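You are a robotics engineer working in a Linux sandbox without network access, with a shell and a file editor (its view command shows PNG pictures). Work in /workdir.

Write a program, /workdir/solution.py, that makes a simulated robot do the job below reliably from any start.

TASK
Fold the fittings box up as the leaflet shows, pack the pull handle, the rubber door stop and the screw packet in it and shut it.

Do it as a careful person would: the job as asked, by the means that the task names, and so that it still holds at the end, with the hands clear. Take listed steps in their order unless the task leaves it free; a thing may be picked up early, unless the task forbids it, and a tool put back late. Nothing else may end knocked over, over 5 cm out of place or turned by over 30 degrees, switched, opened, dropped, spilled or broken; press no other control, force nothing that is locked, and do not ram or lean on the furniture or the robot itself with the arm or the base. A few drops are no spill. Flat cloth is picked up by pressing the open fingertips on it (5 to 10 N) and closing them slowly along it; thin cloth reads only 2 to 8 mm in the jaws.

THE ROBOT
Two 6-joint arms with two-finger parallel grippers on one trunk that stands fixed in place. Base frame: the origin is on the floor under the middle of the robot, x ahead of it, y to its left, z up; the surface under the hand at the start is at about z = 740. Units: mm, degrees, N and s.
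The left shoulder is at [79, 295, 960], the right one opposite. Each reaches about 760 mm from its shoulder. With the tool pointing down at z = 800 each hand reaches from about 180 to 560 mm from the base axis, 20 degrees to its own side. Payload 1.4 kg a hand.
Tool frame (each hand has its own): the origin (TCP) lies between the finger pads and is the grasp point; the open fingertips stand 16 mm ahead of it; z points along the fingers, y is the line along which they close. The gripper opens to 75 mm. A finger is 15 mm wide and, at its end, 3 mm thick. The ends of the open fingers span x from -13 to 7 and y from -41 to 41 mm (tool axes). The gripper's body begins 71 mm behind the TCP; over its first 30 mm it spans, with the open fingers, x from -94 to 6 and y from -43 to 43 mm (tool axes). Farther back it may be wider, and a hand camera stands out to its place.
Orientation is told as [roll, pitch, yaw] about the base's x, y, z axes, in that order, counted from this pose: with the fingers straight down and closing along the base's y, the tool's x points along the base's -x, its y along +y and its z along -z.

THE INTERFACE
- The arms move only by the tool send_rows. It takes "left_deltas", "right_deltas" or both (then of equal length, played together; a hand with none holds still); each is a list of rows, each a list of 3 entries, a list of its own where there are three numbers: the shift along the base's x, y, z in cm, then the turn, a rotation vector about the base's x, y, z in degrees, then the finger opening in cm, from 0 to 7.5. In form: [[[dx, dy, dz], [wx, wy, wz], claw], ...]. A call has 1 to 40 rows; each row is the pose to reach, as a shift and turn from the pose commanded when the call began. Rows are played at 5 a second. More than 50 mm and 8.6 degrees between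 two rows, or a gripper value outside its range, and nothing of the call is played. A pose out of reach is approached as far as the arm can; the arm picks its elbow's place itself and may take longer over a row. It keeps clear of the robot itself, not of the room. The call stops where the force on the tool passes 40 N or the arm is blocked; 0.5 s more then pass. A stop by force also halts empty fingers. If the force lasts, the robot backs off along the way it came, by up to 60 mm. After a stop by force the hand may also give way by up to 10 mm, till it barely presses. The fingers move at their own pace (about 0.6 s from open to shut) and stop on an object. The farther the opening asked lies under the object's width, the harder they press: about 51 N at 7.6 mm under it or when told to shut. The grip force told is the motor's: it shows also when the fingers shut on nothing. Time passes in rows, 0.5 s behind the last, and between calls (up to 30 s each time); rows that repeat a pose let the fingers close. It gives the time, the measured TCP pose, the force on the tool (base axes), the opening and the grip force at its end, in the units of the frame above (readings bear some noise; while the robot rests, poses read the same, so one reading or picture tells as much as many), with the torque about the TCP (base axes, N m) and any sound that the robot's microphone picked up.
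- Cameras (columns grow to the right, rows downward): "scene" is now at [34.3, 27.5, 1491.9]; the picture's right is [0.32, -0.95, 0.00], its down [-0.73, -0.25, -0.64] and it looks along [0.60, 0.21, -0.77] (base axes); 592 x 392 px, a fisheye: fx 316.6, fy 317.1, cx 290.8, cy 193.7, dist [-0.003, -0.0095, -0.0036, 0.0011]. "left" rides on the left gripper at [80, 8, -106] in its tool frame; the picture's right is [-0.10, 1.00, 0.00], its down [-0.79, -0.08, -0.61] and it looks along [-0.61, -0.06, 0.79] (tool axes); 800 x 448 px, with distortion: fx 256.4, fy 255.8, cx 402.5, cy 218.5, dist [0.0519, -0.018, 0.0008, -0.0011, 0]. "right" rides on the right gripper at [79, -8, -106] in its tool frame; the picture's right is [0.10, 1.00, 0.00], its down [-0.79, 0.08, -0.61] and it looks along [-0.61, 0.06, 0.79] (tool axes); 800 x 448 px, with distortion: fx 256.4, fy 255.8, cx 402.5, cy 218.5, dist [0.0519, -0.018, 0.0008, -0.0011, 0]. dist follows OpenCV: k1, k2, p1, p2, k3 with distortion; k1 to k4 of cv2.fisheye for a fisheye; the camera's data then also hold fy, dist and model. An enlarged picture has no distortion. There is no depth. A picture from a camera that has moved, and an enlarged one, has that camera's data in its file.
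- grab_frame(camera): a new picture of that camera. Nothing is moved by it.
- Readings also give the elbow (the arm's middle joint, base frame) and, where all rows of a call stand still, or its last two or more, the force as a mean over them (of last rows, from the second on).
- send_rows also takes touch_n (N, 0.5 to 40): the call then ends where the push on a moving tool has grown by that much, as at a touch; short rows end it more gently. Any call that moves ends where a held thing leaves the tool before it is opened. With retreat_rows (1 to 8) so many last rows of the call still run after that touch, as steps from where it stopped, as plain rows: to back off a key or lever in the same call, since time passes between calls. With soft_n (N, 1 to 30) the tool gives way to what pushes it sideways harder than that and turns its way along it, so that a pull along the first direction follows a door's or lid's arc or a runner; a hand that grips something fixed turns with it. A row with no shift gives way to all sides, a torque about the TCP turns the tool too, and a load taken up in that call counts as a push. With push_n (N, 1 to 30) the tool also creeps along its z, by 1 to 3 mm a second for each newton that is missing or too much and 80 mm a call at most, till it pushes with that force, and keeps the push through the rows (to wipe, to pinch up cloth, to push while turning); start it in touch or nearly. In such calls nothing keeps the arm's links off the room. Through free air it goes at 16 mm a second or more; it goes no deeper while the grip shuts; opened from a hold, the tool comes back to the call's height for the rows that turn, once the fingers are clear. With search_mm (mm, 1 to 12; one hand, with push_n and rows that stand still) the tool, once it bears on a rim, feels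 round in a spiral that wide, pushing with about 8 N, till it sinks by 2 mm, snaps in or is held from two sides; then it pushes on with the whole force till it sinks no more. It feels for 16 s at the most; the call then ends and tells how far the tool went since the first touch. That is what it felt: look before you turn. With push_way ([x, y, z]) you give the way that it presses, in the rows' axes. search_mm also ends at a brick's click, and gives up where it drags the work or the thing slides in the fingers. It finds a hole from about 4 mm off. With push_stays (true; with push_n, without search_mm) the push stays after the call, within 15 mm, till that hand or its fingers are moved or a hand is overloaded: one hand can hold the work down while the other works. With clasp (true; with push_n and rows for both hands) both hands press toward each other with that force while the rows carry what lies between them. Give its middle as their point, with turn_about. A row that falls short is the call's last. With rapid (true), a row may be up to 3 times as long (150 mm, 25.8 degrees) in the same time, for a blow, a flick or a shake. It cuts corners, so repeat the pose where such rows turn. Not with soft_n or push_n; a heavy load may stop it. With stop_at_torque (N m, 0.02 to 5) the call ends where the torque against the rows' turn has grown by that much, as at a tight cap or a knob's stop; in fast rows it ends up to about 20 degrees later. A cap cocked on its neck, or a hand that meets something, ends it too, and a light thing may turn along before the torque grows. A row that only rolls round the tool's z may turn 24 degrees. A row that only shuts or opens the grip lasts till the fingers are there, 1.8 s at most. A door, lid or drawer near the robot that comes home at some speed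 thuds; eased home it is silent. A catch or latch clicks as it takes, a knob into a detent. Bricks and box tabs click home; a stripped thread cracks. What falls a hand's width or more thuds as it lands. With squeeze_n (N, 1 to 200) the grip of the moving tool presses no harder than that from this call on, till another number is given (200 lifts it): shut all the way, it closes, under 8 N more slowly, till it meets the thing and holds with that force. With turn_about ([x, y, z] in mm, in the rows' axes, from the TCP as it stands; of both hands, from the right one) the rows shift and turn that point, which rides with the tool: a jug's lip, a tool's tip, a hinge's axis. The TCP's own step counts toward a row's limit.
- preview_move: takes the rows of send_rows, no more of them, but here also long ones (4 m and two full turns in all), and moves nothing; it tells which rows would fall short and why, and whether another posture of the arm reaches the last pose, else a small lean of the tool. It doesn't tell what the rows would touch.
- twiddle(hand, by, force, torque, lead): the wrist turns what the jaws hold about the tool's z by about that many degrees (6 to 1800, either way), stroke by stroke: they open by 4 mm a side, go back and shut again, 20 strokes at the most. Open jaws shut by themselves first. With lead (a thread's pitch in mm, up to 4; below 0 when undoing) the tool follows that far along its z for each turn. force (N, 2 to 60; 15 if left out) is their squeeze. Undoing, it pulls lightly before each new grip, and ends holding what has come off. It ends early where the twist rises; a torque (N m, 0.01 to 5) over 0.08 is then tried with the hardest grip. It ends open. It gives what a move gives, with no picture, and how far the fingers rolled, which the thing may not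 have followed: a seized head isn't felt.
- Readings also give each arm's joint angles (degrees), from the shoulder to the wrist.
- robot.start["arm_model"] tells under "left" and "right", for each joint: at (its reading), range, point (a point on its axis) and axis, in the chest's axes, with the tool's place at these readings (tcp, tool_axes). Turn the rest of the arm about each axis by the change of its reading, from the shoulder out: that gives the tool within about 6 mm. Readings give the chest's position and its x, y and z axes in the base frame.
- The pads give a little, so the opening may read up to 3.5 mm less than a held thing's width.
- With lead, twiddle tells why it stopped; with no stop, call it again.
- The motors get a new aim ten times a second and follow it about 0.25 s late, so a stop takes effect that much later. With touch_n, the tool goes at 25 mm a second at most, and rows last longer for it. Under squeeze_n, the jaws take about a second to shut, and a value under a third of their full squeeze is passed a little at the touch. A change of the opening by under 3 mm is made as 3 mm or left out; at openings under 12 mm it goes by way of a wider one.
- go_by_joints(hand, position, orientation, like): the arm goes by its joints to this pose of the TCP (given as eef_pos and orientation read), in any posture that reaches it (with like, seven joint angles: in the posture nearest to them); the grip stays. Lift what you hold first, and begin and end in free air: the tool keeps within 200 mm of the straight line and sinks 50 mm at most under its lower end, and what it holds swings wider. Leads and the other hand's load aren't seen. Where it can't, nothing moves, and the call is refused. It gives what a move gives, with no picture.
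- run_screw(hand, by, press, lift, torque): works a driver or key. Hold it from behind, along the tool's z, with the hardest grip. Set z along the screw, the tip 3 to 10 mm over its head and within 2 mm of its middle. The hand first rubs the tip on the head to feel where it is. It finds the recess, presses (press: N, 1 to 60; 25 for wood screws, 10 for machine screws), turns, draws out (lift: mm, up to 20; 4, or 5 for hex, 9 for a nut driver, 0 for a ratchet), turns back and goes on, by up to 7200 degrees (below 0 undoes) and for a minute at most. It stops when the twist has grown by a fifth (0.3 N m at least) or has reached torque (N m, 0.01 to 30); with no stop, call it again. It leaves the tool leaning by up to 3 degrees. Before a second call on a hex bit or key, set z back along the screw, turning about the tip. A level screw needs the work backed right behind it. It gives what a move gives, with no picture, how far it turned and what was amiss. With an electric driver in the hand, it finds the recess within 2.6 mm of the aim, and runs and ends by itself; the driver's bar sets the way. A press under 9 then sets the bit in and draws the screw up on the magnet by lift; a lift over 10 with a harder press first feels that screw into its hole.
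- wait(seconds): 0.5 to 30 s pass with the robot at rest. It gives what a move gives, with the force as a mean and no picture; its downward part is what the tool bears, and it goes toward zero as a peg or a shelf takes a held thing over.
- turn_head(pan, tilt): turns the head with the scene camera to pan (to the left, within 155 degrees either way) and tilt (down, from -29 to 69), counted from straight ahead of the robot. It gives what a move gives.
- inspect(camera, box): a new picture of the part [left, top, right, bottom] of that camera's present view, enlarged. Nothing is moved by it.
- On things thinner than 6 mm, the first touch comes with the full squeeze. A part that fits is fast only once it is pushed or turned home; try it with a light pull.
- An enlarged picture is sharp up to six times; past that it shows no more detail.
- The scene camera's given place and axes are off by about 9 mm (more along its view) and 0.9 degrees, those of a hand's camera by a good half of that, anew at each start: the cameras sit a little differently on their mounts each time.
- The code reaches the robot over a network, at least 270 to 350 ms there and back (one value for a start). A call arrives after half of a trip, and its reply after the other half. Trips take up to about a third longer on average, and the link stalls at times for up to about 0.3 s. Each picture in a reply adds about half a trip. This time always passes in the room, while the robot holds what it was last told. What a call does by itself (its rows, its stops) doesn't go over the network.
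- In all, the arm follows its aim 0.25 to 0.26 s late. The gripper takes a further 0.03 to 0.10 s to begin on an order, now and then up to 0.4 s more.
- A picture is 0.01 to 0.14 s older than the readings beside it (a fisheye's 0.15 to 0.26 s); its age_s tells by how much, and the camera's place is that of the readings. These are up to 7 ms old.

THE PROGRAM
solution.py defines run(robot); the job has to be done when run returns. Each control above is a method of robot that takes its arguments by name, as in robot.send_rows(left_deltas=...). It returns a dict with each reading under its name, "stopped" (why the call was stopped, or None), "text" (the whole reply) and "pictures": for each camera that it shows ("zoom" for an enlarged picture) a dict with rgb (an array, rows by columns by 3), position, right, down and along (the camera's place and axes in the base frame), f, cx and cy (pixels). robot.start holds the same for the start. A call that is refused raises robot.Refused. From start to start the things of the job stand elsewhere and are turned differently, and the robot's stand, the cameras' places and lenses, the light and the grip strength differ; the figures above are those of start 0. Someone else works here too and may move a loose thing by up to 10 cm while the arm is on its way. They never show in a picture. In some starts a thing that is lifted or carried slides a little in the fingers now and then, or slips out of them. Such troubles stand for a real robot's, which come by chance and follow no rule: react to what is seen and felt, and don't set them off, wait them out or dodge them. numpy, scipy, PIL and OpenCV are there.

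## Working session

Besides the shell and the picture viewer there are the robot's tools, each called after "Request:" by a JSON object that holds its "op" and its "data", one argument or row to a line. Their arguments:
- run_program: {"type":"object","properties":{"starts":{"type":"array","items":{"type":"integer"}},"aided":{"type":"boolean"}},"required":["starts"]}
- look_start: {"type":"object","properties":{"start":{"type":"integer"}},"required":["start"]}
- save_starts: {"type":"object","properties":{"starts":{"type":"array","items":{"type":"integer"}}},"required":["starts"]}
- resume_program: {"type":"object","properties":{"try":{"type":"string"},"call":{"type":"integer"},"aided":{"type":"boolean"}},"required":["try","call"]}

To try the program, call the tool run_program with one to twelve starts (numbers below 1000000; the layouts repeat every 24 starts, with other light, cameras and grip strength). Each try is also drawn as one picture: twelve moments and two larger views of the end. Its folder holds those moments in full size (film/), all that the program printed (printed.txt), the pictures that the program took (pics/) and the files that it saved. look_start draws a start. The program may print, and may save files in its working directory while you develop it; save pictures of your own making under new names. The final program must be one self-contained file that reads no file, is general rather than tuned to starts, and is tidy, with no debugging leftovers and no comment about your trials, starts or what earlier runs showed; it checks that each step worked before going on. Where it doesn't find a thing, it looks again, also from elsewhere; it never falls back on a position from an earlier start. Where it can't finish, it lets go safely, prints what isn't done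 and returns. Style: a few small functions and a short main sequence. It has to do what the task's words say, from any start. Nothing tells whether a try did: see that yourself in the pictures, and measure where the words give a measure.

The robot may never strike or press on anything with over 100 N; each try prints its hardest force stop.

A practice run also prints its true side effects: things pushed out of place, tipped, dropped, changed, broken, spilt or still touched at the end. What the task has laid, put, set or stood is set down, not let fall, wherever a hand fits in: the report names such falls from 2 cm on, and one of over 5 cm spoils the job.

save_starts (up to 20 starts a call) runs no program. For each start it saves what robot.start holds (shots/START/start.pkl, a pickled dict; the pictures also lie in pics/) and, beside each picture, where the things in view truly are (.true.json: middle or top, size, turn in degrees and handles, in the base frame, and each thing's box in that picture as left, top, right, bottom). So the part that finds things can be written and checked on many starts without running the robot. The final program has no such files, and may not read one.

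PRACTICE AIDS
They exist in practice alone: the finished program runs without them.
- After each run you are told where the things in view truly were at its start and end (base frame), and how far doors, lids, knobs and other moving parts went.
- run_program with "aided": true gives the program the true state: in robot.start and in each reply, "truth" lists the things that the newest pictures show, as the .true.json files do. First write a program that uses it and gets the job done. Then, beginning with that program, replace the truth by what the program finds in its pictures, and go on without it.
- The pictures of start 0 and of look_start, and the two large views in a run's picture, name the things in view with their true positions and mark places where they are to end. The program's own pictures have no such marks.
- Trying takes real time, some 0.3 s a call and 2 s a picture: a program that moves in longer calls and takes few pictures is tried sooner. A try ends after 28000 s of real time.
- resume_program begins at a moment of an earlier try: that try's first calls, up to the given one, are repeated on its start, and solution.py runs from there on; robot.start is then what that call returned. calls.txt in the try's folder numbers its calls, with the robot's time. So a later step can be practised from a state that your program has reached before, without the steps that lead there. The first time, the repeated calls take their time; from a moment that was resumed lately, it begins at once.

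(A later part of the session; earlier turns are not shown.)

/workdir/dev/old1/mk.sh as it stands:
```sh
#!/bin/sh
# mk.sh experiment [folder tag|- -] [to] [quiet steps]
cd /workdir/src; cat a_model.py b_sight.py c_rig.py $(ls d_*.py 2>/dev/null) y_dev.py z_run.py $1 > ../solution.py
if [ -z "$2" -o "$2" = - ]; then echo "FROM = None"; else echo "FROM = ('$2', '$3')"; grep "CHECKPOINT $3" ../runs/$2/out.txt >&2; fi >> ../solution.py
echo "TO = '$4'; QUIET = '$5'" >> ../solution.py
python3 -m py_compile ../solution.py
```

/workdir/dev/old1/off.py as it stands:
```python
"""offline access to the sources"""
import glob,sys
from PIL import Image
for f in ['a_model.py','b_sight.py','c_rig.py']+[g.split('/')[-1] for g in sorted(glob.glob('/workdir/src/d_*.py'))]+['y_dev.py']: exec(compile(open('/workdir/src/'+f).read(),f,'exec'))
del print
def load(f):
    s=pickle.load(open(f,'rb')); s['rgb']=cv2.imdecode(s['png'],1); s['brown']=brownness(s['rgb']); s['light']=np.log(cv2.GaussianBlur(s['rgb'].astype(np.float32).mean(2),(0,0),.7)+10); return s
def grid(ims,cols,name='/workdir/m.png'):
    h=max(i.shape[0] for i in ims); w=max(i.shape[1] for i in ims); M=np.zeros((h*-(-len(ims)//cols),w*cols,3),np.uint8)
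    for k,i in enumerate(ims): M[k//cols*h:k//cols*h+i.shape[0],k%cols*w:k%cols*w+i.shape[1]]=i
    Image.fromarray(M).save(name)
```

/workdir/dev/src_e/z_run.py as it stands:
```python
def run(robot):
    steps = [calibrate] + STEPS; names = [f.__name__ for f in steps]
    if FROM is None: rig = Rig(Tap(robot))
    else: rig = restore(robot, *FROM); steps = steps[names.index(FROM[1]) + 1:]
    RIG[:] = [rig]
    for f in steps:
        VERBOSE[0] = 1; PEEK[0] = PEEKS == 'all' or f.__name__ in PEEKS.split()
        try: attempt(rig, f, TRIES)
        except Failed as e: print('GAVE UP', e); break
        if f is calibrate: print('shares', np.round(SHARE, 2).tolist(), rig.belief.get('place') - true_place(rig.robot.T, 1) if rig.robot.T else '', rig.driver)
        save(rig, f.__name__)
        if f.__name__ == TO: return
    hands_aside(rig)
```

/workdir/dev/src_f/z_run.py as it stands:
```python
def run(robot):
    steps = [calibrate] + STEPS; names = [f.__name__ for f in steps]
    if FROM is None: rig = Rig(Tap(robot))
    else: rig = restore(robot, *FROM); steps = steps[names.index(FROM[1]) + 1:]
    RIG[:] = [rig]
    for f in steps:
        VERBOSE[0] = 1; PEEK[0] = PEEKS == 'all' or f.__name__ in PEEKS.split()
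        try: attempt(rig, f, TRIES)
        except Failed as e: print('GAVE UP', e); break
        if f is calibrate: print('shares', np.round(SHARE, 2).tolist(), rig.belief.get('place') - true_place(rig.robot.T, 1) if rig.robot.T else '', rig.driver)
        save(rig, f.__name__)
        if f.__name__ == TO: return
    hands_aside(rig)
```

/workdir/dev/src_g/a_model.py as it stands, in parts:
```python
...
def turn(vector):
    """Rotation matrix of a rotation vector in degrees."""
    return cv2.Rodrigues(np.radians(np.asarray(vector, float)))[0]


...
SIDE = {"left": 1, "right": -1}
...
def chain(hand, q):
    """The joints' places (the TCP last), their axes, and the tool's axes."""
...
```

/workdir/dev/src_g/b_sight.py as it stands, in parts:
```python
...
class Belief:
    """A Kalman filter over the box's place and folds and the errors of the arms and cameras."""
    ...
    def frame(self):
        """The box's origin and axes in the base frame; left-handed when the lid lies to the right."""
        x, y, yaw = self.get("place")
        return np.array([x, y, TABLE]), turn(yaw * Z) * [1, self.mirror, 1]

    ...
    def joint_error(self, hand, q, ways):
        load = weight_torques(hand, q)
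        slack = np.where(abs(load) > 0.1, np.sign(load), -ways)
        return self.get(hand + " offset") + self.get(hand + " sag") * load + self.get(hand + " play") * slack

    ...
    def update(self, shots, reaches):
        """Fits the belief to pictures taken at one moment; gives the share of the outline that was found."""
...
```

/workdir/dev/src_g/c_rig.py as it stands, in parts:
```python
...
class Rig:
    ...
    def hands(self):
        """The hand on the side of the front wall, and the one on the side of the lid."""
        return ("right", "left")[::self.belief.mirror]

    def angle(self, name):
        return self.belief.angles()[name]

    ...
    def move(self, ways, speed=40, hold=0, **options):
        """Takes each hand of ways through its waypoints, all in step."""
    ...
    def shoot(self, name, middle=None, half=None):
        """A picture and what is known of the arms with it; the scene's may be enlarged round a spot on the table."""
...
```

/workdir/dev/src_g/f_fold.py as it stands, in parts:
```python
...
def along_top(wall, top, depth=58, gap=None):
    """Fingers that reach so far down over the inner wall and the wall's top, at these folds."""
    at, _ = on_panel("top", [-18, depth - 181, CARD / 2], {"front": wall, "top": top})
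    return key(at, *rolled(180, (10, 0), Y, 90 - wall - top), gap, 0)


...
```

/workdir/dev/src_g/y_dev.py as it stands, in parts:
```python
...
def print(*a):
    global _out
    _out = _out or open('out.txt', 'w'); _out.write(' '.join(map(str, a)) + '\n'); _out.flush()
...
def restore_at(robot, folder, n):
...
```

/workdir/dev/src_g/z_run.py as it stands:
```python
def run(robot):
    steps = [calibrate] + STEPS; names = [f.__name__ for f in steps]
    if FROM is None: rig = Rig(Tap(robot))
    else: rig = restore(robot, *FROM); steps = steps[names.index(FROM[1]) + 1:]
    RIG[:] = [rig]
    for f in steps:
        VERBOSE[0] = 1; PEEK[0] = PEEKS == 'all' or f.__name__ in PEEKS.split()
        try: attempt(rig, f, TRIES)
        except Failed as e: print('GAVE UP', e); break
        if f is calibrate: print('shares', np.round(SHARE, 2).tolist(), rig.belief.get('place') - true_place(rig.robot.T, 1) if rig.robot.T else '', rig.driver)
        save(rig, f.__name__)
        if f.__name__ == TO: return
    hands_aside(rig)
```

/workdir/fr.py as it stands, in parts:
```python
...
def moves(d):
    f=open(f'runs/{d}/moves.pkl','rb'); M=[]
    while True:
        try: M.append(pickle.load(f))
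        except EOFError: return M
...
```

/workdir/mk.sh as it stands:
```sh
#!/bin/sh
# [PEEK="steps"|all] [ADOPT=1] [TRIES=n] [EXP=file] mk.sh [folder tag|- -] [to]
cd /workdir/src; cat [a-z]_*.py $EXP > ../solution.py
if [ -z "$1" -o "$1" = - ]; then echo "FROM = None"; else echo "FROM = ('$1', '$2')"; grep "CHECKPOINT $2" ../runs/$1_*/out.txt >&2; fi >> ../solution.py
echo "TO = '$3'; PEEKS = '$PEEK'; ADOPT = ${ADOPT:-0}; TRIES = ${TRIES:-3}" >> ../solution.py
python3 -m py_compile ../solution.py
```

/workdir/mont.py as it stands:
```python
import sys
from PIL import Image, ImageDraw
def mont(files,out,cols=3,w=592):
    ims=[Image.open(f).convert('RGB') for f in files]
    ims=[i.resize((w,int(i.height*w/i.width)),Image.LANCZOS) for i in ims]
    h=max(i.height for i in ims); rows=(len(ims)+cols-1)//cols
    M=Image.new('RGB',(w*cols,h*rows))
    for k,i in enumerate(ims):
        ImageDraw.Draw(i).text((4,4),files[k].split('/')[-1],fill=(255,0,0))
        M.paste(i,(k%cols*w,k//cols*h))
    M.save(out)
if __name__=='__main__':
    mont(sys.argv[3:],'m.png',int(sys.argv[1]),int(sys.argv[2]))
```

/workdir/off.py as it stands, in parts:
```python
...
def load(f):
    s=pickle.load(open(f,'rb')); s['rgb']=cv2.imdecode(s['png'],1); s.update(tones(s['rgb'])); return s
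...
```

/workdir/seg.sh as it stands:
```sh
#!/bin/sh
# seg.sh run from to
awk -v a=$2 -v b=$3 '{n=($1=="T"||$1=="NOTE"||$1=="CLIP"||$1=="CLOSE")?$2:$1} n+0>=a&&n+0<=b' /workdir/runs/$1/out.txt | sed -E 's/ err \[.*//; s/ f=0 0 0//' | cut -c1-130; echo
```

```bash
cd /workdir && cat src/c_rig.py
```

```text
# ---------------------------------------------------------------- moving

AT, HEAD, LEAN, GAP, PAD, FORCE = slice(0, 3), 3, slice(4, 6), 6, 7, slice(8, 11)
WORK_X = 393
NOWHERE = 1e4 * Y


def key(at=None, head=None, lean=None, gap=None, pad=None, force=(0, 0, 0)):
    """A waypoint in box axes; what is left out stays as it is.

    at: the place of the fingertips' middle, or of the point that lies pad mm from it along the tool's y;
    head: the heading of the hand's camera side; lean: degrees that the fingers point toward u and v;
    force: what the fingertip is to press with."""
    values = np.full(11, np.nan)
    for index, value in ((AT, at), (HEAD, head), (LEAN, lean), (GAP, gap), (PAD, pad), (FORCE, force)):
        if value is not None:
            values[index] = value
    return values


def attitude(head, lean):
    return turn([lean[1], -lean[0], 0]) @ turn((head - 180) * Z) @ DOWN


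def head_and_lean(frame):
    lean = unit(frame[:2, 2]) * np.degrees(np.arccos(np.clip(-frame[2, 2], -1, 1)))
    side = turn([-lean[1], lean[0], 0]) @ frame[:, 0]
    return np.degrees(np.arctan2(side[1], side[0])) % 360, lean


def pace(ways, speed):
    """Rows along waypoints (waypoint, hand, value) that start, round corners and end gently."""
    legs = (np.diff(ways, axis=0) * [1, 1, 1, 3.5, 5, 5, 0.3, 1, 2, 2, 2])
    marks = np.r_[0, np.cumsum(np.linalg.norm(legs, axis=2).max(1) + 0.01)]
    bends = np.linalg.norm(np.diff(unit(legs.reshape(len(legs), -1)), axis=0), axis=1)
    allowed = np.r_[4, 6 / (bends + 0.01), 1]
    gone = [0]
    while gone[-1] < marks[-1] or len(gone) % 10 != 1:
        limit = np.sqrt(allowed**2 + np.where(marks > gone[-1], 14, 28) * abs(marks - gone[-1])).min()
        gone.append(gone[-1] + min(speed, limit) / 10)
    rows = np.apply_along_axis(lambda values: np.interp(gone[10::10], marks, values), 0, ways)
    rows[..., GAP] = ways[np.minimum(np.searchsorted(marks, gone[10::10]), len(ways) - 1), :, GAP]
    return rows


def allowed(hand, q):
    """The nearest angles that keep within the joints' ranges and ahead of the trunk."""
    tcp, frame = tool_pose(hand, q)
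    short = max(228 - tcp[0], 172 - tcp[0] - 85 * frame[0, 0])
    if short > 0 and tcp[2] < TABLE + 90:
        lever = levers(hand, q, tcp + frame @ TIP) @ X
        q = q + np.degrees(lever / STIFFNESS * short / 1000 / (lever**2 @ (1 / STIFFNESS)))
    return np.clip(q, [-150, -90, 17, -86, -86, -116], [150, 110, 170, 86, 86, 116])


class Rig:
    """The robot, moved in box axes with its friction, softness and reading errors made up for."""

    def __init__(self, robot):
        self.robot, self.reply, self.belief = robot, robot.start, Belief((0, 0, 0), 1)
        self.overview, self.driver, self.adrift, self.laid = None, NOWHERE, set(), set()
        self.work_x, self.free_to, self.clicked = WORK_X, np.inf, False
        self.command = {hand: read_joints(self.reply, hand) for hand in SIDE}
        self.aim = dict(self.command)
        self.ways = {hand: np.zeros(6) for hand in SIDE}
        self.last = {hand: key(gap=self.reply[hand + "_finger_gap"], pad=0) for hand in SIDE}

    def as_key(self, hand, q, gap, pad):
        origin, axes = self.belief.frame()
        tcp, frame = tool_pose(hand, q + self.belief.joint_error(hand, q, self.ways[hand]))
        frame = axes.T @ frame * [1, self.belief.mirror, 1]
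        at = (tcp - origin) @ axes + frame @ (TIP + pad * Y)
        return key(at, *head_and_lean(frame), gap, pad, self.last[hand][FORCE])

    def base_key(self, point, frame, gap=None):
        """A waypoint that is given in the base frame."""
        frame = self.belief.frame()[1].T @ frame * [1, self.belief.mirror, 1]
        return key(self.belief.to_box(point), *head_and_lean(frame), gap, 0)

    def hands(self):
        """The hand on the side of the front wall, and the one on the side of the lid."""
        return ("right", "left")[::self.belief.mirror]

    def angle(self, name):
        return self.belief.angles()[name]

    def pinning(self):
        return [hand for hand in SIDE if self.last[hand][FORCE].any()]

    def gap(self, hand):
        return self.reply[hand + "_finger_gap"]

    def where(self, hand, pad=None):
        """Where the fingertip has got to."""
        pad = self.last[hand][PAD] if pad is None else pad
        return self.as_key(hand, read_joints(self.reply, hand), self.gap(hand), pad)[AT]

    def berth(self, hand, q, margin):
        """The shift that keeps an arm so far from the screwdriver."""
        (middles, radii), (_, width, height) = bulk(hand, q), DRIVER.size
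        away = middles - laid_at(self.driver, np.minimum(middles[:, 2:] - TABLE, height - width / 4) * Z)
        lack = np.maximum(0, radii + width / 2 + margin - np.linalg.norm(away, axis=1))
        return unit(lack @ unit(away)) * lack.max()

    def motor_aim(self, hand, row):
        """The motor angles of a row, and how much more they need to press with its force."""
        origin, axes = self.belief.frame()
        frame, point = axes @ attitude(row[HEAD], row[LEAN]), origin + axes @ row[AT]
        tcp, frame = point - frame @ (TIP + row[PAD] * Y), frame * [1, self.belief.mirror, 1]
        q = joint_angles(hand, tcp + self.berth(hand, joint_angles(hand, tcp, frame), 22), frame)
        lever = levers(hand, q, point)
        press = lever @ axes @ row[FORCE] / STIFFNESS
        press /= max(1, np.linalg.norm(press @ lever) / 0.128)
        return q - self.belief.joint_error(hand, q, self.ways[hand]), np.degrees(press)

    def move(self, ways, speed=40, hold=0, **options):
        """Takes each hand of ways through its waypoints, all in step."""
        count, tracks = max(map(len, ways.values())), []
        for hand, keys in ways.items():
            pad = self.last[hand][PAD] if np.isnan(keys[0][PAD]) else keys[0][PAD]
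            track = [self.as_key(hand, self.aim[hand], self.last[hand][GAP], pad)]
            for waypoint in keys + keys[-1:] * (count - len(keys)):
                track.append(np.where(np.isnan(waypoint), track[-1], waypoint))
            tracks.append(track)
            self.aim[hand] = read_joints(self.reply, hand)
        rows = []
        for row in pace(np.swapaxes(tracks, 0, 1), speed):
            rows.append({})
            for hand, values in zip(ways, row):
                q, press = self.motor_aim(hand, values)
                self.ways[hand] = np.clip(self.ways[hand] + (q - self.aim[hand]) / 0.1, -1, 1)
                self.aim[hand], self.last[hand] = q, values
                load = weight_torques(hand, q)
                drag = (FRICTION + 0.14 * abs(load)) * self.ways[hand] - 0.033 * load
                rows[-1][hand] = np.r_[allowed(hand, q + press + drag), values[GAP]]
        self.play(rows + rows[-1:] * hold, options)
        for hand in self.adrift & set(ways) - set(self.pinning()):
            if self.last[hand][AT][2] > 44:
                self.settle(hand)

    def delta(self, hand, start, row):
        (p0, frame0), (p1, frame1) = tool_pose(hand, start), tool_pose(hand, row)
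        return [list((p1 - p0) / 10), list(turn_of(frame1 @ frame0.T)), float(np.clip(row[6] / 10, 0, 7.5))]

    def play(self, rows, options):
        fine = [{hand: np.r_[self.command[hand], row[6]] for hand, row in rows[0].items()}]
        for row in rows:
            before = fine[-1]
            steps = [self.delta(hand, before[hand], row[hand]) for hand in row]
            count = 1 + int(max(max(np.linalg.norm(s[0]) / 4.7, np.linalg.norm(s[1]) / 8.2) for s in steps))
            fine += [{hand: before[hand] + (row[hand] - before[hand]) * (k + 1) / count for hand in row}
                     for k in range(count)]
        batch = fine[1:41]
        deltas = {hand + "_deltas": [self.delta(hand, self.command[hand], row[hand]) for row in batch] for hand in batch[0]}
        self.reply = self.robot.send_rows(**deltas, **options)
        self.clicked |= "click" in self.reply["text"]
        cut = re.search(r"(stopped in|out of reach.*?) row (\d+)(.*)", self.reply["text"])
        played = int(cut[2]) if cut else len(batch)
        self.command.update({hand: row[:6] for hand, row in fine[played].items()})
        rest = self.after_cut(cut[3], fine[played], fine[played + 1:]) if cut else fine[played + 1:]
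        if rest:
            self.play(rest, {})

    def after_cut(self, why, moved, rest):
        """Takes in that a call ended early; gives the rows to go on with, in which a pinning hand presses again."""
        self.adrift.update(SIDE)
        if not re.search(r"held thing left|short by [0-2]\.\d mm", why):
            rest = []
            for hand in moved:
                self.aim[hand], self.last[hand][FORCE] = read_joints(self.reply, hand), 0
                self.command[hand] = self.aim[hand]
        if "now the measured" in why:
            pins = {hand: np.r_[self.command[hand], self.last[hand][GAP]] for hand in self.pinning()}
            self.command = {hand: read_joints(self.reply, hand) for hand in SIDE}
            rest = [{**pins, **row} for row in rest or [{}] if pins or row]
        return rest

    def settle(self, hand):
        """After a call that was cut short, makes the robot's commanded pose the one that is reckoned with here."""
        tcp, frame = tool_pose(hand, self.command[hand])
        angles = Rotation.from_matrix(frame @ DOWN).as_euler("xyz", degrees=True)
        try:
            self.reply = self.robot.go_by_joints(hand=hand, position=tcp.tolist(), orientation=angles.tolist())
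            self.adrift.discard(hand)
        except self.robot.Refused:
            pass

    def grasp(self, hand, squeeze):
        """Shuts the fingers, and waits till they press."""
        self.move({hand: [key(gap=0)]}, hold=7, squeeze_n=squeeze)
        for _ in range(6):
            if self.reply[hand + "_gripper_force"] < squeeze / 2:
                self.reply = self.robot.wait(seconds=0.5)

    def insist(self, hand, way, most):
        """Pushes harder along way, up to most newtons, till the fingertip gets to its last waypoint."""
        for _ in range(4):
            goal, force = self.last[hand][AT], self.last[hand][FORCE]
            short = (goal - self.where(hand)) @ way
            if short < 3 or force @ way >= most:
                break
            self.move({hand: [key(goal, force=force + way * np.clip(short / 3, 1, 3))]}, 16)

    def shoot(self, name, middle=None, half=None):
        """A picture and what is known of the arms with it; the scene's may be enlarged round a spot on the table."""
        if middle is None:
            shot = self.robot.grab_frame(camera=name)["pictures"][name]
        else:
            corners = [[middle[0] + a, middle[1] + b, TABLE] for a in (-half, 0, half) for b in (-half, 0, half)]
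            pixels = np.clip(project(self.overview, corners), 0, self.overview["rgb"].shape[1::-1])
            box = [int(value) for value in (*pixels.min(0), *pixels.max(0))]
            shot = self.robot.inspect(camera=name, box=box)["pictures"]["zoom"]
        return dict(shot, name=name, axes=np.array([shot[k] for k in ("right", "down", "along")]),
                    joints={hand: (read_joints(self.reply, hand), self.ways[hand]) for hand in SIDE},
                    gaps={hand: self.gap(hand) for hand in SIDE}, **tones(shot["rgb"]))
```

```bash
cd /workdir && cat clr.py | head -40; cat off.py | head -30
```

```text
"""clr.py run_startN x y : ball-model clearance of the left arm to the screwdriver at the end of each move"""
import sys,os,pickle,glob,numpy as np
run=sys.argv[1]; n=int(run.split('start')[1]); os.makedirs(f'/tmp/dry_start{n}',exist_ok=True); os.chdir(f'/tmp/dry_start{n}')
G={'__name__':'sol'}; exec(open('/workdir/solution.py').read(),G)
turn,Y,Z,_S=G['turn'],G['Y'],G['Z'],G['_S']; sx,sy=map(float,sys.argv[2:4])
B=G['Belief']([0,0,0],1); B.__dict__.update(pickle.load(open(f'/workdir/runs/{run}/ck_calibrate.pkl','rb'))[1])
def balls(h,q,g):
    S=np.r_[_S,[[0,x,s*(g/2+y),z,r] for s in (1,-1) for x,y,z,r in ((3,2,12,4),(0,8,-15,9),(-8,15,-52,16),(-50,10,-55,12))]]
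    p,a,F=G['chain'](h,q); f=S[:,0].astype(int); Rs=np.array([F,turn(q[0]*Z)@turn(sum(q[1:4])*Y),turn(q[0]*Z)@turn(sum(q[1:3])*Y)])
    return p[[-1,4,3]][f]+np.einsum('kij,kj->ki',Rs[f],S[:,1:4]*[1,G['SIDE'][h],1]),S[:,4]
f=open(f'/workdir/runs/{run}/moves.pkl','rb')
try:
    while 1:
        k,h,aim,cmd,q,ways,last,_=pickle.load(f)
        if h=='left':
            C,r=balls(h,q+B.joint_error(h,q,ways),last[6]); c=np.hypot(np.maximum(0,np.hypot(C[:,0]-sx,C[:,1]-sy)-21),np.maximum(0,C[:,2]-966))-r; j=c.argmin()
            if c[j]<float(sys.argv[4]): print(k,round(c[j]),'ball',j,C[j].round().tolist(),last[:6].round().tolist())
except EOFError: pass
"""offline access to the sources"""
import glob,sys
from PIL import Image
for f in [g.split('/')[-1] for g in sorted(glob.glob('/workdir/src/[a-y]_*.py'))]: exec(compile(open('/workdir/src/'+f).read(),f,'exec'))
del print
def load(f):
    s=pickle.load(open(f,'rb')); s['rgb']=cv2.imdecode(s['png'],1); s.update(tones(s['rgb'])); return s
def grid(ims,cols,name='/workdir/m.png'):
    h=max(i.shape[0] for i in ims); w=max(i.shape[1] for i in ims); M=np.zeros((h*-(-len(ims)//cols),w*cols,3),np.uint8)
    for k,i in enumerate(ims): M[k//cols*h:k//cols*h+i.shape[0],k%cols*w:k%cols*w+i.shape[1]]=i
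    Image.fromarray(M).save(name)
import warnings; warnings.simplefilter('ignore')
def bel(s):
    B=Belief([0,0,0],s['mirror']); B.x=s['x'].copy(); B.fix_robot(); return B
```

```bash
cd /workdir && cat > selfclr.py <<'E'
"""selfclr.py run : arm-to-arm ball clearance from the read joints at the end of each move"""
from off import *
def balls(h,q,g):
    S=np.r_[_S,[[0,x,s*(g/2+y),z,r] for s in (1,-1) for x,y,z,r in ((3,2,12,4),(0,8,-15,9),(-8,15,-52,16),(-50,10,-55,12))]]
    p,a,F=chain(h,q); f=S[:,0].astype(int); Rs=np.array([F,turn(q[0]*Z)@turn(sum(q[1:4])*Y),turn(q[0]*Z)@turn(sum(q[1:3])*Y)])
    return p[[-1,4,3]][f]+np.einsum('kij,kj->ki',Rs[f],S[:,1:4]*[1,SIDE[h],1]),S[:,4]
import off; _S=off._S
for d in sorted(glob.glob(f'/workdir/runs/{sys.argv[1]}_*')):
    B=Belief([0,0,0],1); B.__dict__.update(pickle.load(open(d+'/ck_calibrate.pkl','rb'))[1])
    f=open(d+'/moves.pkl','rb'); now={}; res={}
    try:
        while 1:
            k,h,aim,cmd,q,ways,last,_=pickle.load(f); now[h]=balls(h,q+B.joint_error(h,q,ways),last[6])
            if len(now)==2:
                (A,a),(C,c)=now['left'],now['right']; D=np.linalg.norm(A[:,None]-C,axis=2)-a[:,None]-c
                res[k]=(round(D.min()),np.unravel_index(D.argmin(),D.shape))
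    except EOFError: pass
    print(d[-3:],[(k,v[0],tuple(map(int,v[1]))) for k,v in res.items() if v[0]<int(sys.argv[2])])
E
python3 selfclr.py 113 35
```

```text
294 [(95, 28, (3, 11)), (180, 2, (3, 11)), (193, 30, (3, 3)), (196, 30, (3, 3)), (199, 25, (3, 3)), (234, 19, (3, 3)), (235, 16, (3, 3)), (236, 4, (2, 3)), (238, 21, (3, 3)), (239, 15, (3, 3)), (240, 5, (2, 3)), (241, 29, (2, 3)), (243, 17, (3, 3)), (244, 12, (2, 3)), (245, 12, (2, 3)), (246, 13, (2, 3)), (247, 13, (2, 3)), (248, 13, (2, 3)), (249, 13, (2, 3)), (256, 24, (2, 21)), (352, 30, (19, 19))]
295 [(79, 27, (3, 11)), (164, -2, (3, 11)), (211, 19, (3, 3)), (212, 14, (3, 3)), (213, 5, (2, 3)), (214, 29, (2, 3)), (216, 17, (3, 3)), (217, 13, (2, 3)), (218, 13, (2, 3)), (219, 13, (2, 3)), (220, 13, (2, 3)), (221, 14, (2, 3)), (222, 14, (2, 3)), (223, 14, (2, 3)), (224, 33, (2, 11)), (230, 24, (2, 21)), (334, 28, (19, 19))]
296 [(86, 26, (3, 11)), (165, 1, (3, 11)), (212, 20, (3, 3)), (213, 16, (3, 3)), (214, 6, (2, 3)), (217, 17, (3, 3)), (218, 20, (2, 3)), (219, 20, (2, 3)), (220, 17, (2, 3)), (221, 16, (2, 3)), (222, 16, (2, 3)), (229, 25, (2, 21)), (243, 34, (3, 3)), (326, 32, (19, 19))]
297 [(80, 29, (3, 11)), (158, 1, (3, 11)), (173, 33, (3, 3)), (176, 31, (3, 3)), (216, 22, (3, 3)), (217, 18, (3, 3)), (218, 7, (2, 3)), (219, 30, (2, 3)), (221, 18, (3, 3)), (222, 17, (2, 3)), (223, 16, (2, 3)), (224, 16, (2, 3)), (225, 15, (2, 3)), (226, 16, (2, 3)), (227, 14, (2, 3)), (234, 28, (2, 21)), (338, 32, (19, 19))]
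298 [(64, 27, (11, 3)), (142, 2, (11, 3)), (201, 24, (3, 3)), (202, 18, (3, 3)), (203, 6, (3, 2)), (205, 25, (3, 3)), (206, 20, (3, 3)), (207, 6, (3, 2)), (208, 33, (3, 2)), (210, 22, (3, 3)), (211, 23, (3, 2)), (212, 23, (3, 2)), (213, 19, (3, 2)), (214, 20, (3, 2)), (215, 17, (3, 2)), (216, 17, (3, 2)), (223, 29, (21, 2)), (358, 32, (19, 19))]
299 [(91, 27, (3, 11)), (169, 1, (3, 11)), (228, 19, (3, 3)), (229, 15, (3, 3)), (230, 5, (2, 3)), (231, 28, (2, 3)), (232, 32, (3, 11)), (233, 18, (3, 3)), (234, 16, (2, 3)), (235, 16, (2, 3)), (236, 16, (2, 3)), (237, 16, (2, 3)), (238, 15, (2, 3)), (239, 13, (2, 3)), (240, 34, (2, 11)), (258, 25, (2, 21)), (354, 32, (19, 19))]
300 [(77, 27, (3, 11)), (162, 1, (3, 11)), (211, 21, (3, 3)), (212, 15, (3, 3)), (213, 5, (2, 3)), (214, 31, (2, 3)), (215, 33, (3, 11)), (216, 19, (3, 3)), (217, 16, (2, 3)), (218, 16, (2, 3)), (219, 16, (2, 3)), (220, 16, (2, 3)), (221, 15, (2, 3)), (222, 15, (2, 3)), (223, 32, (2, 11)), (229, 24, (2, 21)), (334, 31, (19, 19))]
301 [(78, 24, (11, 3)), (157, 2, (11, 3)), (206, 21, (3, 3)), (207, 16, (3, 3)), (208, 4, (3, 2)), (210, 22, (3, 3)), (211, 18, (3, 3)), (212, 5, (3, 2)), (213, 29, (3, 2)), (215, 19, (3, 3)), (216, 15, (3, 2)), (217, 15, (3, 2)), (218, 14, (3, 2)), (219, 14, (3, 2)), (220, 14, (3, 2)), (221, 14, (3, 2)), (222, 14, (3, 2)), (229, 27, (21, 2)), (326, 34, (19, 19))]
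312 [(92, 27, (3, 11)), (171, 2, (3, 11)), (218, 21, (3, 3)), (219, 16, (3, 3)), (220, 7, (2, 3)), (221, 29, (2, 3)), (223, 17, (3, 3)), (224, 16, (2, 3)), (225, 15, (2, 3)), (226, 14, (2, 3)), (227, 15, (2, 3)), (228, 14, (2, 3)), (229, 14, (2, 3)), (236, 25, (2, 21)), (323, 32, (19, 19))]
314 [(15, 25, (3, 11)), (97, 23, (11, 3)), (175, 2, (11, 3)), (188, 31, (3, 3)), (192, 32, (3, 3)), (195, 26, (3, 3)), (247, 20, (3, 3)), (248, 16, (3, 3)), (249, 6, (3, 2)), (250, 32, (11, 3)), (251, 22, (3, 3)), (252, 17, (3, 3)), (253, 6, (3, 2)), (255, 33, (11, 3)), (256, 18, (3, 3)), (257, 17, (3, 2)), (258, 17, (3, 2)), (259, 16, (3, 2)), (260, 16, (3, 2)), (261, 16, (3, 2)), (262, 32, (11, 2)), (280, 24, (21, 2)), (294, 34, (3, 3)), (367, 31, (19, 19))]
319 [(89, 27, (3, 11)), (170, 1, (3, 11)), (217, 20, (3, 3)), (218, 14, (3, 3)), (219, 5, (2, 3)), (222, 17, (3, 3)), (223, 20, (2, 3)), (224, 19, (2, 3)), (225, 17, (2, 3)), (226, 17, (2, 3)), (227, 33, (2, 11)), (233, 24, (2, 21)), (359, 31, (19, 19))]
320 [(82, 26, (3, 11)), (162, 2, (3, 11)), (211, 21, (3, 3)), (212, 16, (3, 3)), (213, 9, (2, 3)), (215, 21, (3, 3)), (216, 17, (3, 3)), (217, 5, (2, 3)), (218, 32, (2, 3)), (220, 19, (3, 3)), (221, 14, (2, 3)), (222, 14, (2, 3)), (223, 16, (2, 3)), (224, 16, (2, 3)), (225, 16, (2, 3)), (226, 17, (2, 3)), (233, 25, (2, 21)), (330, 32, (19, 19))]
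```

```bash
cd /workdir && ./seg.sh 113_start295 158 168 | cut -c1-150; ./seg.sh 113_start295 205 232 | cut -c1-150; ls runs/113_start295 runs/113_start295/film; sed -n 160,167p runs/113_start295/calls.txt | cut -c1-300; head -20 coll.py; grep -n "def bulk" -A14 src/*.py | cut -c1-170
```

```text
158 r at=0 -205 115 o=180 0 0 d=1 0 0 F=4 0 1 g=70
   T 159 front=41 top=2 inner=15 ffe=74 | saw front=32(41) top=21(2) inner=9(15) fit 0.97
160 r at=-18 -154 94 o=178 10 28 d=-1 0 -1 F=-4 0 0 g=46
161 r at=-18 -117 25 o=178 10 28 d=-2 1 -2 F=0 1 -3 g=43
162 r at=-18 -117 25 o=178 10 28 d=2 1 1 F=2 -1 1 g=10
164 r at=-18 -115 33 o=184 11 -47 d=0 4 3 F=4 2 -4 g=3
165 r at=-18 -110 35 o=180 10 -5 d=2 -2 1 F=-3 -2 1 g=3
166 r at=-18 -103 112 o=180 10 -5 d=1 1 1 F=-1 0 2 g=36
167 r at=0 -205 115 o=180 0 0 d=1 0 -1 F=5 0 0 g=36
   T 168 top=42 inner=11 ns=73 | saw front=48(41) top=28(42) inner=12 fit 0.99

205 l at=0 335 115 o=180 0 0 d=-1 1 0 F=5 -2 0 g=0
   T 206 back=37 | saw back=39 lid=-3 fit 1.00
207 r at=0 -205 115 o=180 0 0 d=0 -1 1 F=5 0 1 g=0
208 r at=-15 126 56 o=180 0 28 d=-3 1 -1 F=0 0 -2 g=0
209 r at=-15 142 3 o=180 0 28 d=-3 -3 -2 f=0 0 -22 F=3 4 -27 g=0
   T 210 back=32 y=-80 tilt=31 | saw base=30 fit 1.00
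211 l at=90 229 13 o=90 -2 -20 d=-1 -1 -1 F=0 -1 -2 g=56
212 l at=90 229 3 o=90 -2 -20 d=-8 2 -6 f=-4 0 -23 F=-1 1 -26 g=46
213 l at=94 229 3 o=86 23 -21 d=-3 2 -4 f=-2 0 -18 F=-9 0 -8 g=35
214 l at=94 229 3 o=81 45 -22 d=-2 2 -5 f=0 0 -14 F=-2 0 -14 g=31
215 l at=90 229 48 o=90 0 -20 d=0 0 0 F=8 -1 0 g=56
216 l at=147 229 2 o=90 -2 -20 d=-2 1 -1 F=0 0 -2 g=70
217 l at=99 229 31 o=90 0 -20 d=-6 3 -5 f=-5 0 0 F=-9 1 4 g=70
218 l at=84 229 28 o=90 0 -20 d=4 3 -3 f=-3 0 -2 F=-10 2 1 g=70
219 l at=79 229 25 o=90 0 -20 d=4 3 -2 f=-3 0 -3 F=-9 1 1 g=70
220 l at=74 229 19 o=90 0 -20 d=5 3 1 f=-3 0 -4 F=-8 1 -2 g=70
221 l at=71 229 16 o=90 0 -20 d=4 3 1 f=-2 0 -5 F=-6 0 -2 g=70
222 l at=69 229 10 o=90 0 -20 d=0 3 -6 f=-1 0 -6 F=-2 -1 -6 g=70
223 l at=69 229 9 o=90 0 -20 d=1 3 -2 f=-1 0 -5 F=-1 -2 0 g=70
224 l at=120 229 85 o=90 0 -20 d=0 0 1 F=0 0 2 g=70
225 l at=0 335 115 o=90 0 0 d=2 -2 -1 F=-4 2 0 g=70
   T 226 fw=92 | saw fw=94 fit 0.92
227 l at=-90 229 13 o=90 2 -20 d=-1 -1 -1 F=-1 0 -3 g=58
228 l at=-90 229 3 o=90 2 -20 d=2 2 -3 f=4 0 -23 F=4 3 -25 g=46
229 l at=-94 229 3 o=94 -23 -21 d=-2 2 -2 f=2 0 -18 F=5 0 -20 g=38
230 l at=-94 229 3 o=99 -45 -22 d=-2 2 -2 f=0 0 -14 F=5 0 -14 g=36
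231 l at=-90 229 48 o=90 0 -20 d=1 1 0 F=-4 1 2 g=56
232 l at=-147 229 2 o=90 2 -20 d=-3 3 -1 F=1 -1 -5 g=70

runs/113_start295:
calls.txt
ck_calibrate.pkl
ck_clear_table.pkl
ck_fold_back_ears.pkl
ck_fold_front.pkl
ck_fold_front_ears.pkl
ck_fold_sides.pkl
ck_fold_wings_and_flap.pkl
ck_pack.pkl
ck_raise_back.pkl
ck_shut.pkl
film
film.png
looks.pkl
moves.pkl
out.txt
pics
printed.txt
shots
solution.py

runs/113_start295/film:
00_0s.png
01_34s.png
02_74s.png
03_131s.png
04_188s.png
05_273s.png
06_387s.png
07_546s.png
08_701s.png
09_807s.png
10_902s.png
11_1005s.png
160 444.6 s send_rows
161 446.8 s send_rows
162 449.5 s send_rows
163 450.8 s wait
164 455.1 s send_rows
165 458.0 s send_rows
166 460.3 s send_rows
167 463.0 s send_rows
from off import *
import re
from scipy.optimize import least_squares
L=pickle.load(open('runs/016_start3/log.pkl','rb'))
D=[];free=[]
for ql,gl,P,t in L:
    m=re.search(r'row (\d+): the arm would meet the other arm; short by ([\d.]+)',t)
    if m and int(m[1])>1:
        k=int(m[1])-1; f=min(1,float(m[2])/8.2); D.append((ql,P[k]+(P[k-1]-P[k])*f,gl))
    elif 'every' in t: free.append((ql,P[-1],gl))
print(len(L),len(D),len(free))
def frames(h,q):
    p,a,R=chain(h,q); R4=turn(q[0]*Z)@turn(sum(q[1:4])*Y); R3=turn(q[0]*Z)@turn(sum(q[1:3])*Y)
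    return np.array([p[-1],p[4],p[3]]),np.array([R,R4,R3])
F=[[frames(h,d[i]) for d in D+free] for i,h in enumerate(('left','right'))]
F=[(np.array([f[0] for f in G]),np.array([f[1] for f in G])) for G in F]
S=[(0,0,0,0,12),(0,-20,0,-45,30),(0,-70,22,-85,28),(0,-70,-22,-85,28),(0,-15,22,-85,28),(0,-15,-22,-85,28),(0,-44,0,-125,35),(0,85,0,-115,32),(0,30,0,-125,15),(1,0,0,0,38),(1,30,0,0,35),(1,-30,0,0,35),(2,0,0,0,42),(2,0,0,-60,35),(2,0,0,-130,35)]
fr=np.array([s[0] for s in S]); x0=np.array([s[1:] for s in S],float)
def dist(x,arg=False):
    C=[p[:,fr]+np.einsum('nkij,kj->nki',R[:,fr],x[:,:3]*[1,s,1]) for (p,R),s in zip(F,(1,-1))]
src/a_model.py:96:def bulk(hand, q):
src/a_model.py-97-    """Middles and radii of balls that cover the gripper, its camera and the wrist."""
src/a_model.py-98-    points, axes, frame = chain(hand, q)
src/a_model.py-99-    on_tool = points[-1] + [[-80, -48, -80], [-80, 48, -80], [-80, 0, -75], [80, 0, -115], [0, 0, -45]] @ frame.T
src/a_model.py-100-    return np.r_[on_tool, [points[4] - 65 * axes[4], points[4], points[3]]], np.array([27, 27, 27, 25, 60, 35, 55, 65])
src/a_model.py-101-
src/a_model.py-102-
src/a_model.py-103-def read_joints(reply, hand):
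src/a_model.py-104-    frame = Rotation.from_euler("xyz", reply[hand + "_orientation"], degrees=True).as_matrix() @ DOWN
src/a_model.py-105-    return joint_angles(hand, np.array(reply[hand + "_eef_pos"]), frame)
src/a_model.py-106-
src/a_model.py-107-
src/a_model.py-108-# ---------------------------------------------------------------- the blank
src/a_model.py-109-# Box axes: u across the blank, away from the robot; v along it, toward the lid; z up from the table.
src/a_model.py-110-
```

```bash
cd /workdir && cat > /tmp/exp.py <<'E'
def run(robot):
    rig = restore_at(robot, '113', 163); front, back = rig.hands()
    def show(tag): print(tag, rig.robot.n, rig.reply[back + '_joint angles'], rig.reply[back + '_eef_pos'], rig.reply[back + '_force'], rig.reply[back + '_wrist_torque'])
    show('before')
    wall, top = rig.angle("front"), rig.angle("top") + rig.angle("inner")
    for folds in np.linspace((wall, top), (42, 96), 5):
        rig.move({front: [along_top(*folds)]}, 30, hold=1); show(folds)
    p = rig.belief.frame()[0]
    rig.shoot('scene', p[:2], 200); rig.shoot(front); rig.shoot(back)
E
EXP=/tmp/exp.py ./mk.sh
```

```text
(no output)
```

Request:
{"op": "resume_program", "data": {
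  "try": "113_start295",
  "call": 163,
  "aided": true
}}

```text
start 295: the program ran to its end; ended at 469 s after 9 calls; force stops 0; side effects: fit box is still touched; fit box front is still touched; fit box roll is still touched; fit box inner is still touched; picture: runs/114_start295/film.png
truly, at the start (base frame, mm): fittings box middle [442.0, -135.0, 741.0], turned 19.0 degrees; pull handle middle [642.0, 202.0, 750.0], turned 2.0 degrees; fittings box inside top [441.0, -134.0, 743.0], turned 19.0 degrees; rubber door stop middle [462.0, 342.0, 750.0], turned -117.0 degrees; screw packet middle [674.0, -352.0, 750.0], turned -164.0 degrees; fittings box left side middle [322.0, -176.0, 741.0], turned to 0.0 degrees (shut 90.0, open 0.0); fittings box lid flap middle [348.0, 138.0, 741.0], turned to 0.0 degrees (shut 90.0, open 0.0); fittings box lid middle [378.0, 51.0, 741.0], turned to -0.0 degrees (shut 90.0, open 0.0); fittings box left lid wing middle [267.0, 16.0, 741.0], turned to 0.0 degrees (shut 90.0, open 0.0); fittings box left back ear middle [290.0, -81.0, 741.0], turned to 0.0 degrees (shut 90.0, open 0.0); fittings box left front ear middle [356.0, -273.0, 741.0], turned to -0.0 degrees (shut 90.0, open 0.0); fittings box front wall middle [475.0, -231.0, 741.0], turned to -0.0 degrees (shut 90.0, open 0.0); fittings box back wall middle [409.0, -40.0, 741.0], turned to -0.0 degrees (shut 90.0, open 0.0); fittings box wall top middle [484.0, -258.0, 741.0], turned to -0.0 degrees (shut 90.0, open 0.0); fittings box right lid wing middle [486.0, 92.0, 741.0], turned to 0.0 degrees (shut 90.0, open 0.0); fittings box inner wall middle [493.0, -283.0, 741.0], turned to -0.0 degrees (shut 90.0, open 0.0)
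truly, at the end (base frame, mm): fittings box middle [398.0, -97.0, 741.0], turned 1.0 degrees; pull handle middle [376.0, 284.0, 750.0], turned 0.0 degrees; fittings box inside top [398.0, -95.0, 743.0], turned 1.0 degrees; screw packet middle [674.0, -352.0, 750.0], turned -164.0 degrees; fittings box inner wall middle [400.0, -186.0, 796.0], turned to 14.3 degrees (shut 90.0, open 0.0); fittings box wall top middle [400.0, -207.0, 778.0], turned to 83.1 degrees (shut 90.0, open 0.0); fittings box front wall middle [400.0, -191.0, 758.0], turned to 43.3 degrees (shut 90.0, open 0.0); fittings box back wall middle [395.0, 5.0, 742.0], turned to 0.0 degrees (shut 90.0, open 0.0); fittings box left back ear middle [314.0, -25.0, 773.0], turned to 88.3 degrees (shut 90.0, open 0.0); fittings box left front ear middle [318.0, -179.0, 773.0], turned to 74.8 degrees (shut 90.0, open 0.0); fittings box right front ear middle [482.0, -174.0, 774.0], turned to 76.6 degrees (shut 90.0, open 0.0); fittings box left side middle [289.0, -99.0, 765.0], turned to 73.5 degrees (shut 90.0, open 0.0); fittings box right back ear middle [479.0, -21.0, 773.0], turned to 88.8 degrees (shut 90.0, open 0.0); fittings box lid middle [393.0, 101.0, 742.0], turned to -0.0 degrees (shut 90.0, open 0.0); fittings box right side middle [507.0, -94.0, 765.0], turned to 71.8 degrees (shut 90.0, open 0.0); fittings box left lid wing middle [277.0, 101.0, 742.0], turned to 0.0 degrees (shut 90.0, open 0.0)
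truly, parts that move: fittings box left side turns from 90 (shut) to 0 (open) degrees: 0 at the start, 0 to 138.6 on the way, 73.5 at the end; fittings box lid flap turns from 90 (shut) to 0 (open) degrees: 0 at the start, 0 to 0 on the way, 0 at the end; fittings box lid turns from 90 (shut) to 0 (open) degrees: -0 at the start, -0 to -0 on the way, -0 at the end; fittings box left lid wing turns from 90 (shut) to 0 (open) degrees: 0 at the start, 0 to 0 on the way, 0 at the end; fittings box left back ear turns from 90 (shut) to 0 (open) degrees: 0 at the start, -8.4 to 162.5 on the way, 88.3 at the end; fittings box left front ear turns from 90 (shut) to 0 (open) degrees: -0 at the start, -8.4 to 139.4 on the way, 74.8 at the end; fittings box front wall turns from 90 (shut) to 0 (open) degrees: -0 at the start, -0.1 to 82.8 on the way, 43.3 at the end; fittings box back wall turns from 90 (shut) to 0 (open) degrees: -0 at the start, -0 to 6.6 on the way, 0 at the end
```

```bash
cd /workdir && cat runs/114_start295/out.txt | cut -c1-190; ls runs/114_start295/pics; python3 mont.py 2 700 $(ls runs/114_start295/pics/*zoom.png runs/114_start295/pics/*_left.png runs/114_start295/pics/*_right.png | tail -4) $(ls runs/114_start295/film/*.png | tail -1)
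```

```text
before 163 [31.0, 50.4, 0.0, 101.7, 5.3, 53.9, 40.0] [370.0, -26.9, 749.9] [-3.3, 1.0, 24.6] [-0.22, -0.13, 0.06]
CLIP 164 right [-17.   89.6  72.7 101.7 -81.9 -81.6]
NOTE 164 ['the right forearm leant on something, up to 46 N', 'hardest press of base, trunk or arm so far: 46 N', 'stopped in row 12 (right hand): the arm was blocked (forearm on something o
NOTE 165 ['the right forearm leant on something, up to 10 N', 'hardest press of base, trunk or arm so far: 46 N']
165 r at=-18 -123 2 o=170 16 89 d=7 -5 19 f=0 0 0 F=-1 -2 2 g=3
[0. 0.] 165 [31.3, 50.7, 0.0, 102.2, 3.3, 53.6, 40.1] [369.2, -29.9, 748.3] [-1.5, -2.6, 22.3] [-0.2, 0.02, 0.01]
NOTE 166 ['hardest press of base, trunk or arm so far: 46 N']
166 r at=-18 -123 9 o=175 12 55 d=8 -5 4 f=0 0 0 F=0 10 -4 g=3
[10.5 24. ] 166 [31.3, 50.7, 0.0, 102.2, 3.3, 53.6, 40.1] [369.4, -30.1, 747.7] [-2.0, -1.0, 23.8] [-0.22, 0.01, 0.02]
NOTE 167 ['hardest press of base, trunk or arm so far: 46 N']
167 r at=-18 -121 17 o=178 10 21 d=9 -3 6 f=0 0 0 F=3 5 -8 g=5
[21. 48.] 167 [31.3, 50.7, 0.0, 102.2, 3.3, 53.6, 40.1] [369.5, -29.9, 747.7] [-1.0, -1.2, 24.4] [-0.19, 0.0, 0.03]
NOTE 168 ['hardest press of base, trunk or arm so far: 46 N']
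168 r at=-18 -119 25 o=181 10 -13 d=9 -6 -2 f=0 0 0 F=3 4 -5 g=4
[31.5 72. ] 168 [31.2, 50.7, 0.0, 102.2, 3.3, 53.6, 40.1] [369.5, -29.9, 747.7] [-1.8, -1.7, 24.4] [-0.19, 0.03, -0.02]
NOTE 169 ['the right forearm leant on something, up to 6 N', 'hardest press of base, trunk or arm so far: 46 N']
169 r at=-18 -115 33 o=184 11 -47 d=7 0 4 f=0 0 0 F=2 4 -4 g=3
[42. 96.] 169 [31.2, 50.8, 0.0, 102.2, 3.2, 53.4, 40.6] [369.5, -29.8, 747.7] [0.4, -2.0, 21.3] [-0.73, 0.34, 0.11]
211_zoom.json
211_zoom.png
212_right.json
212_right.png
213_left.json
213_left.png
```

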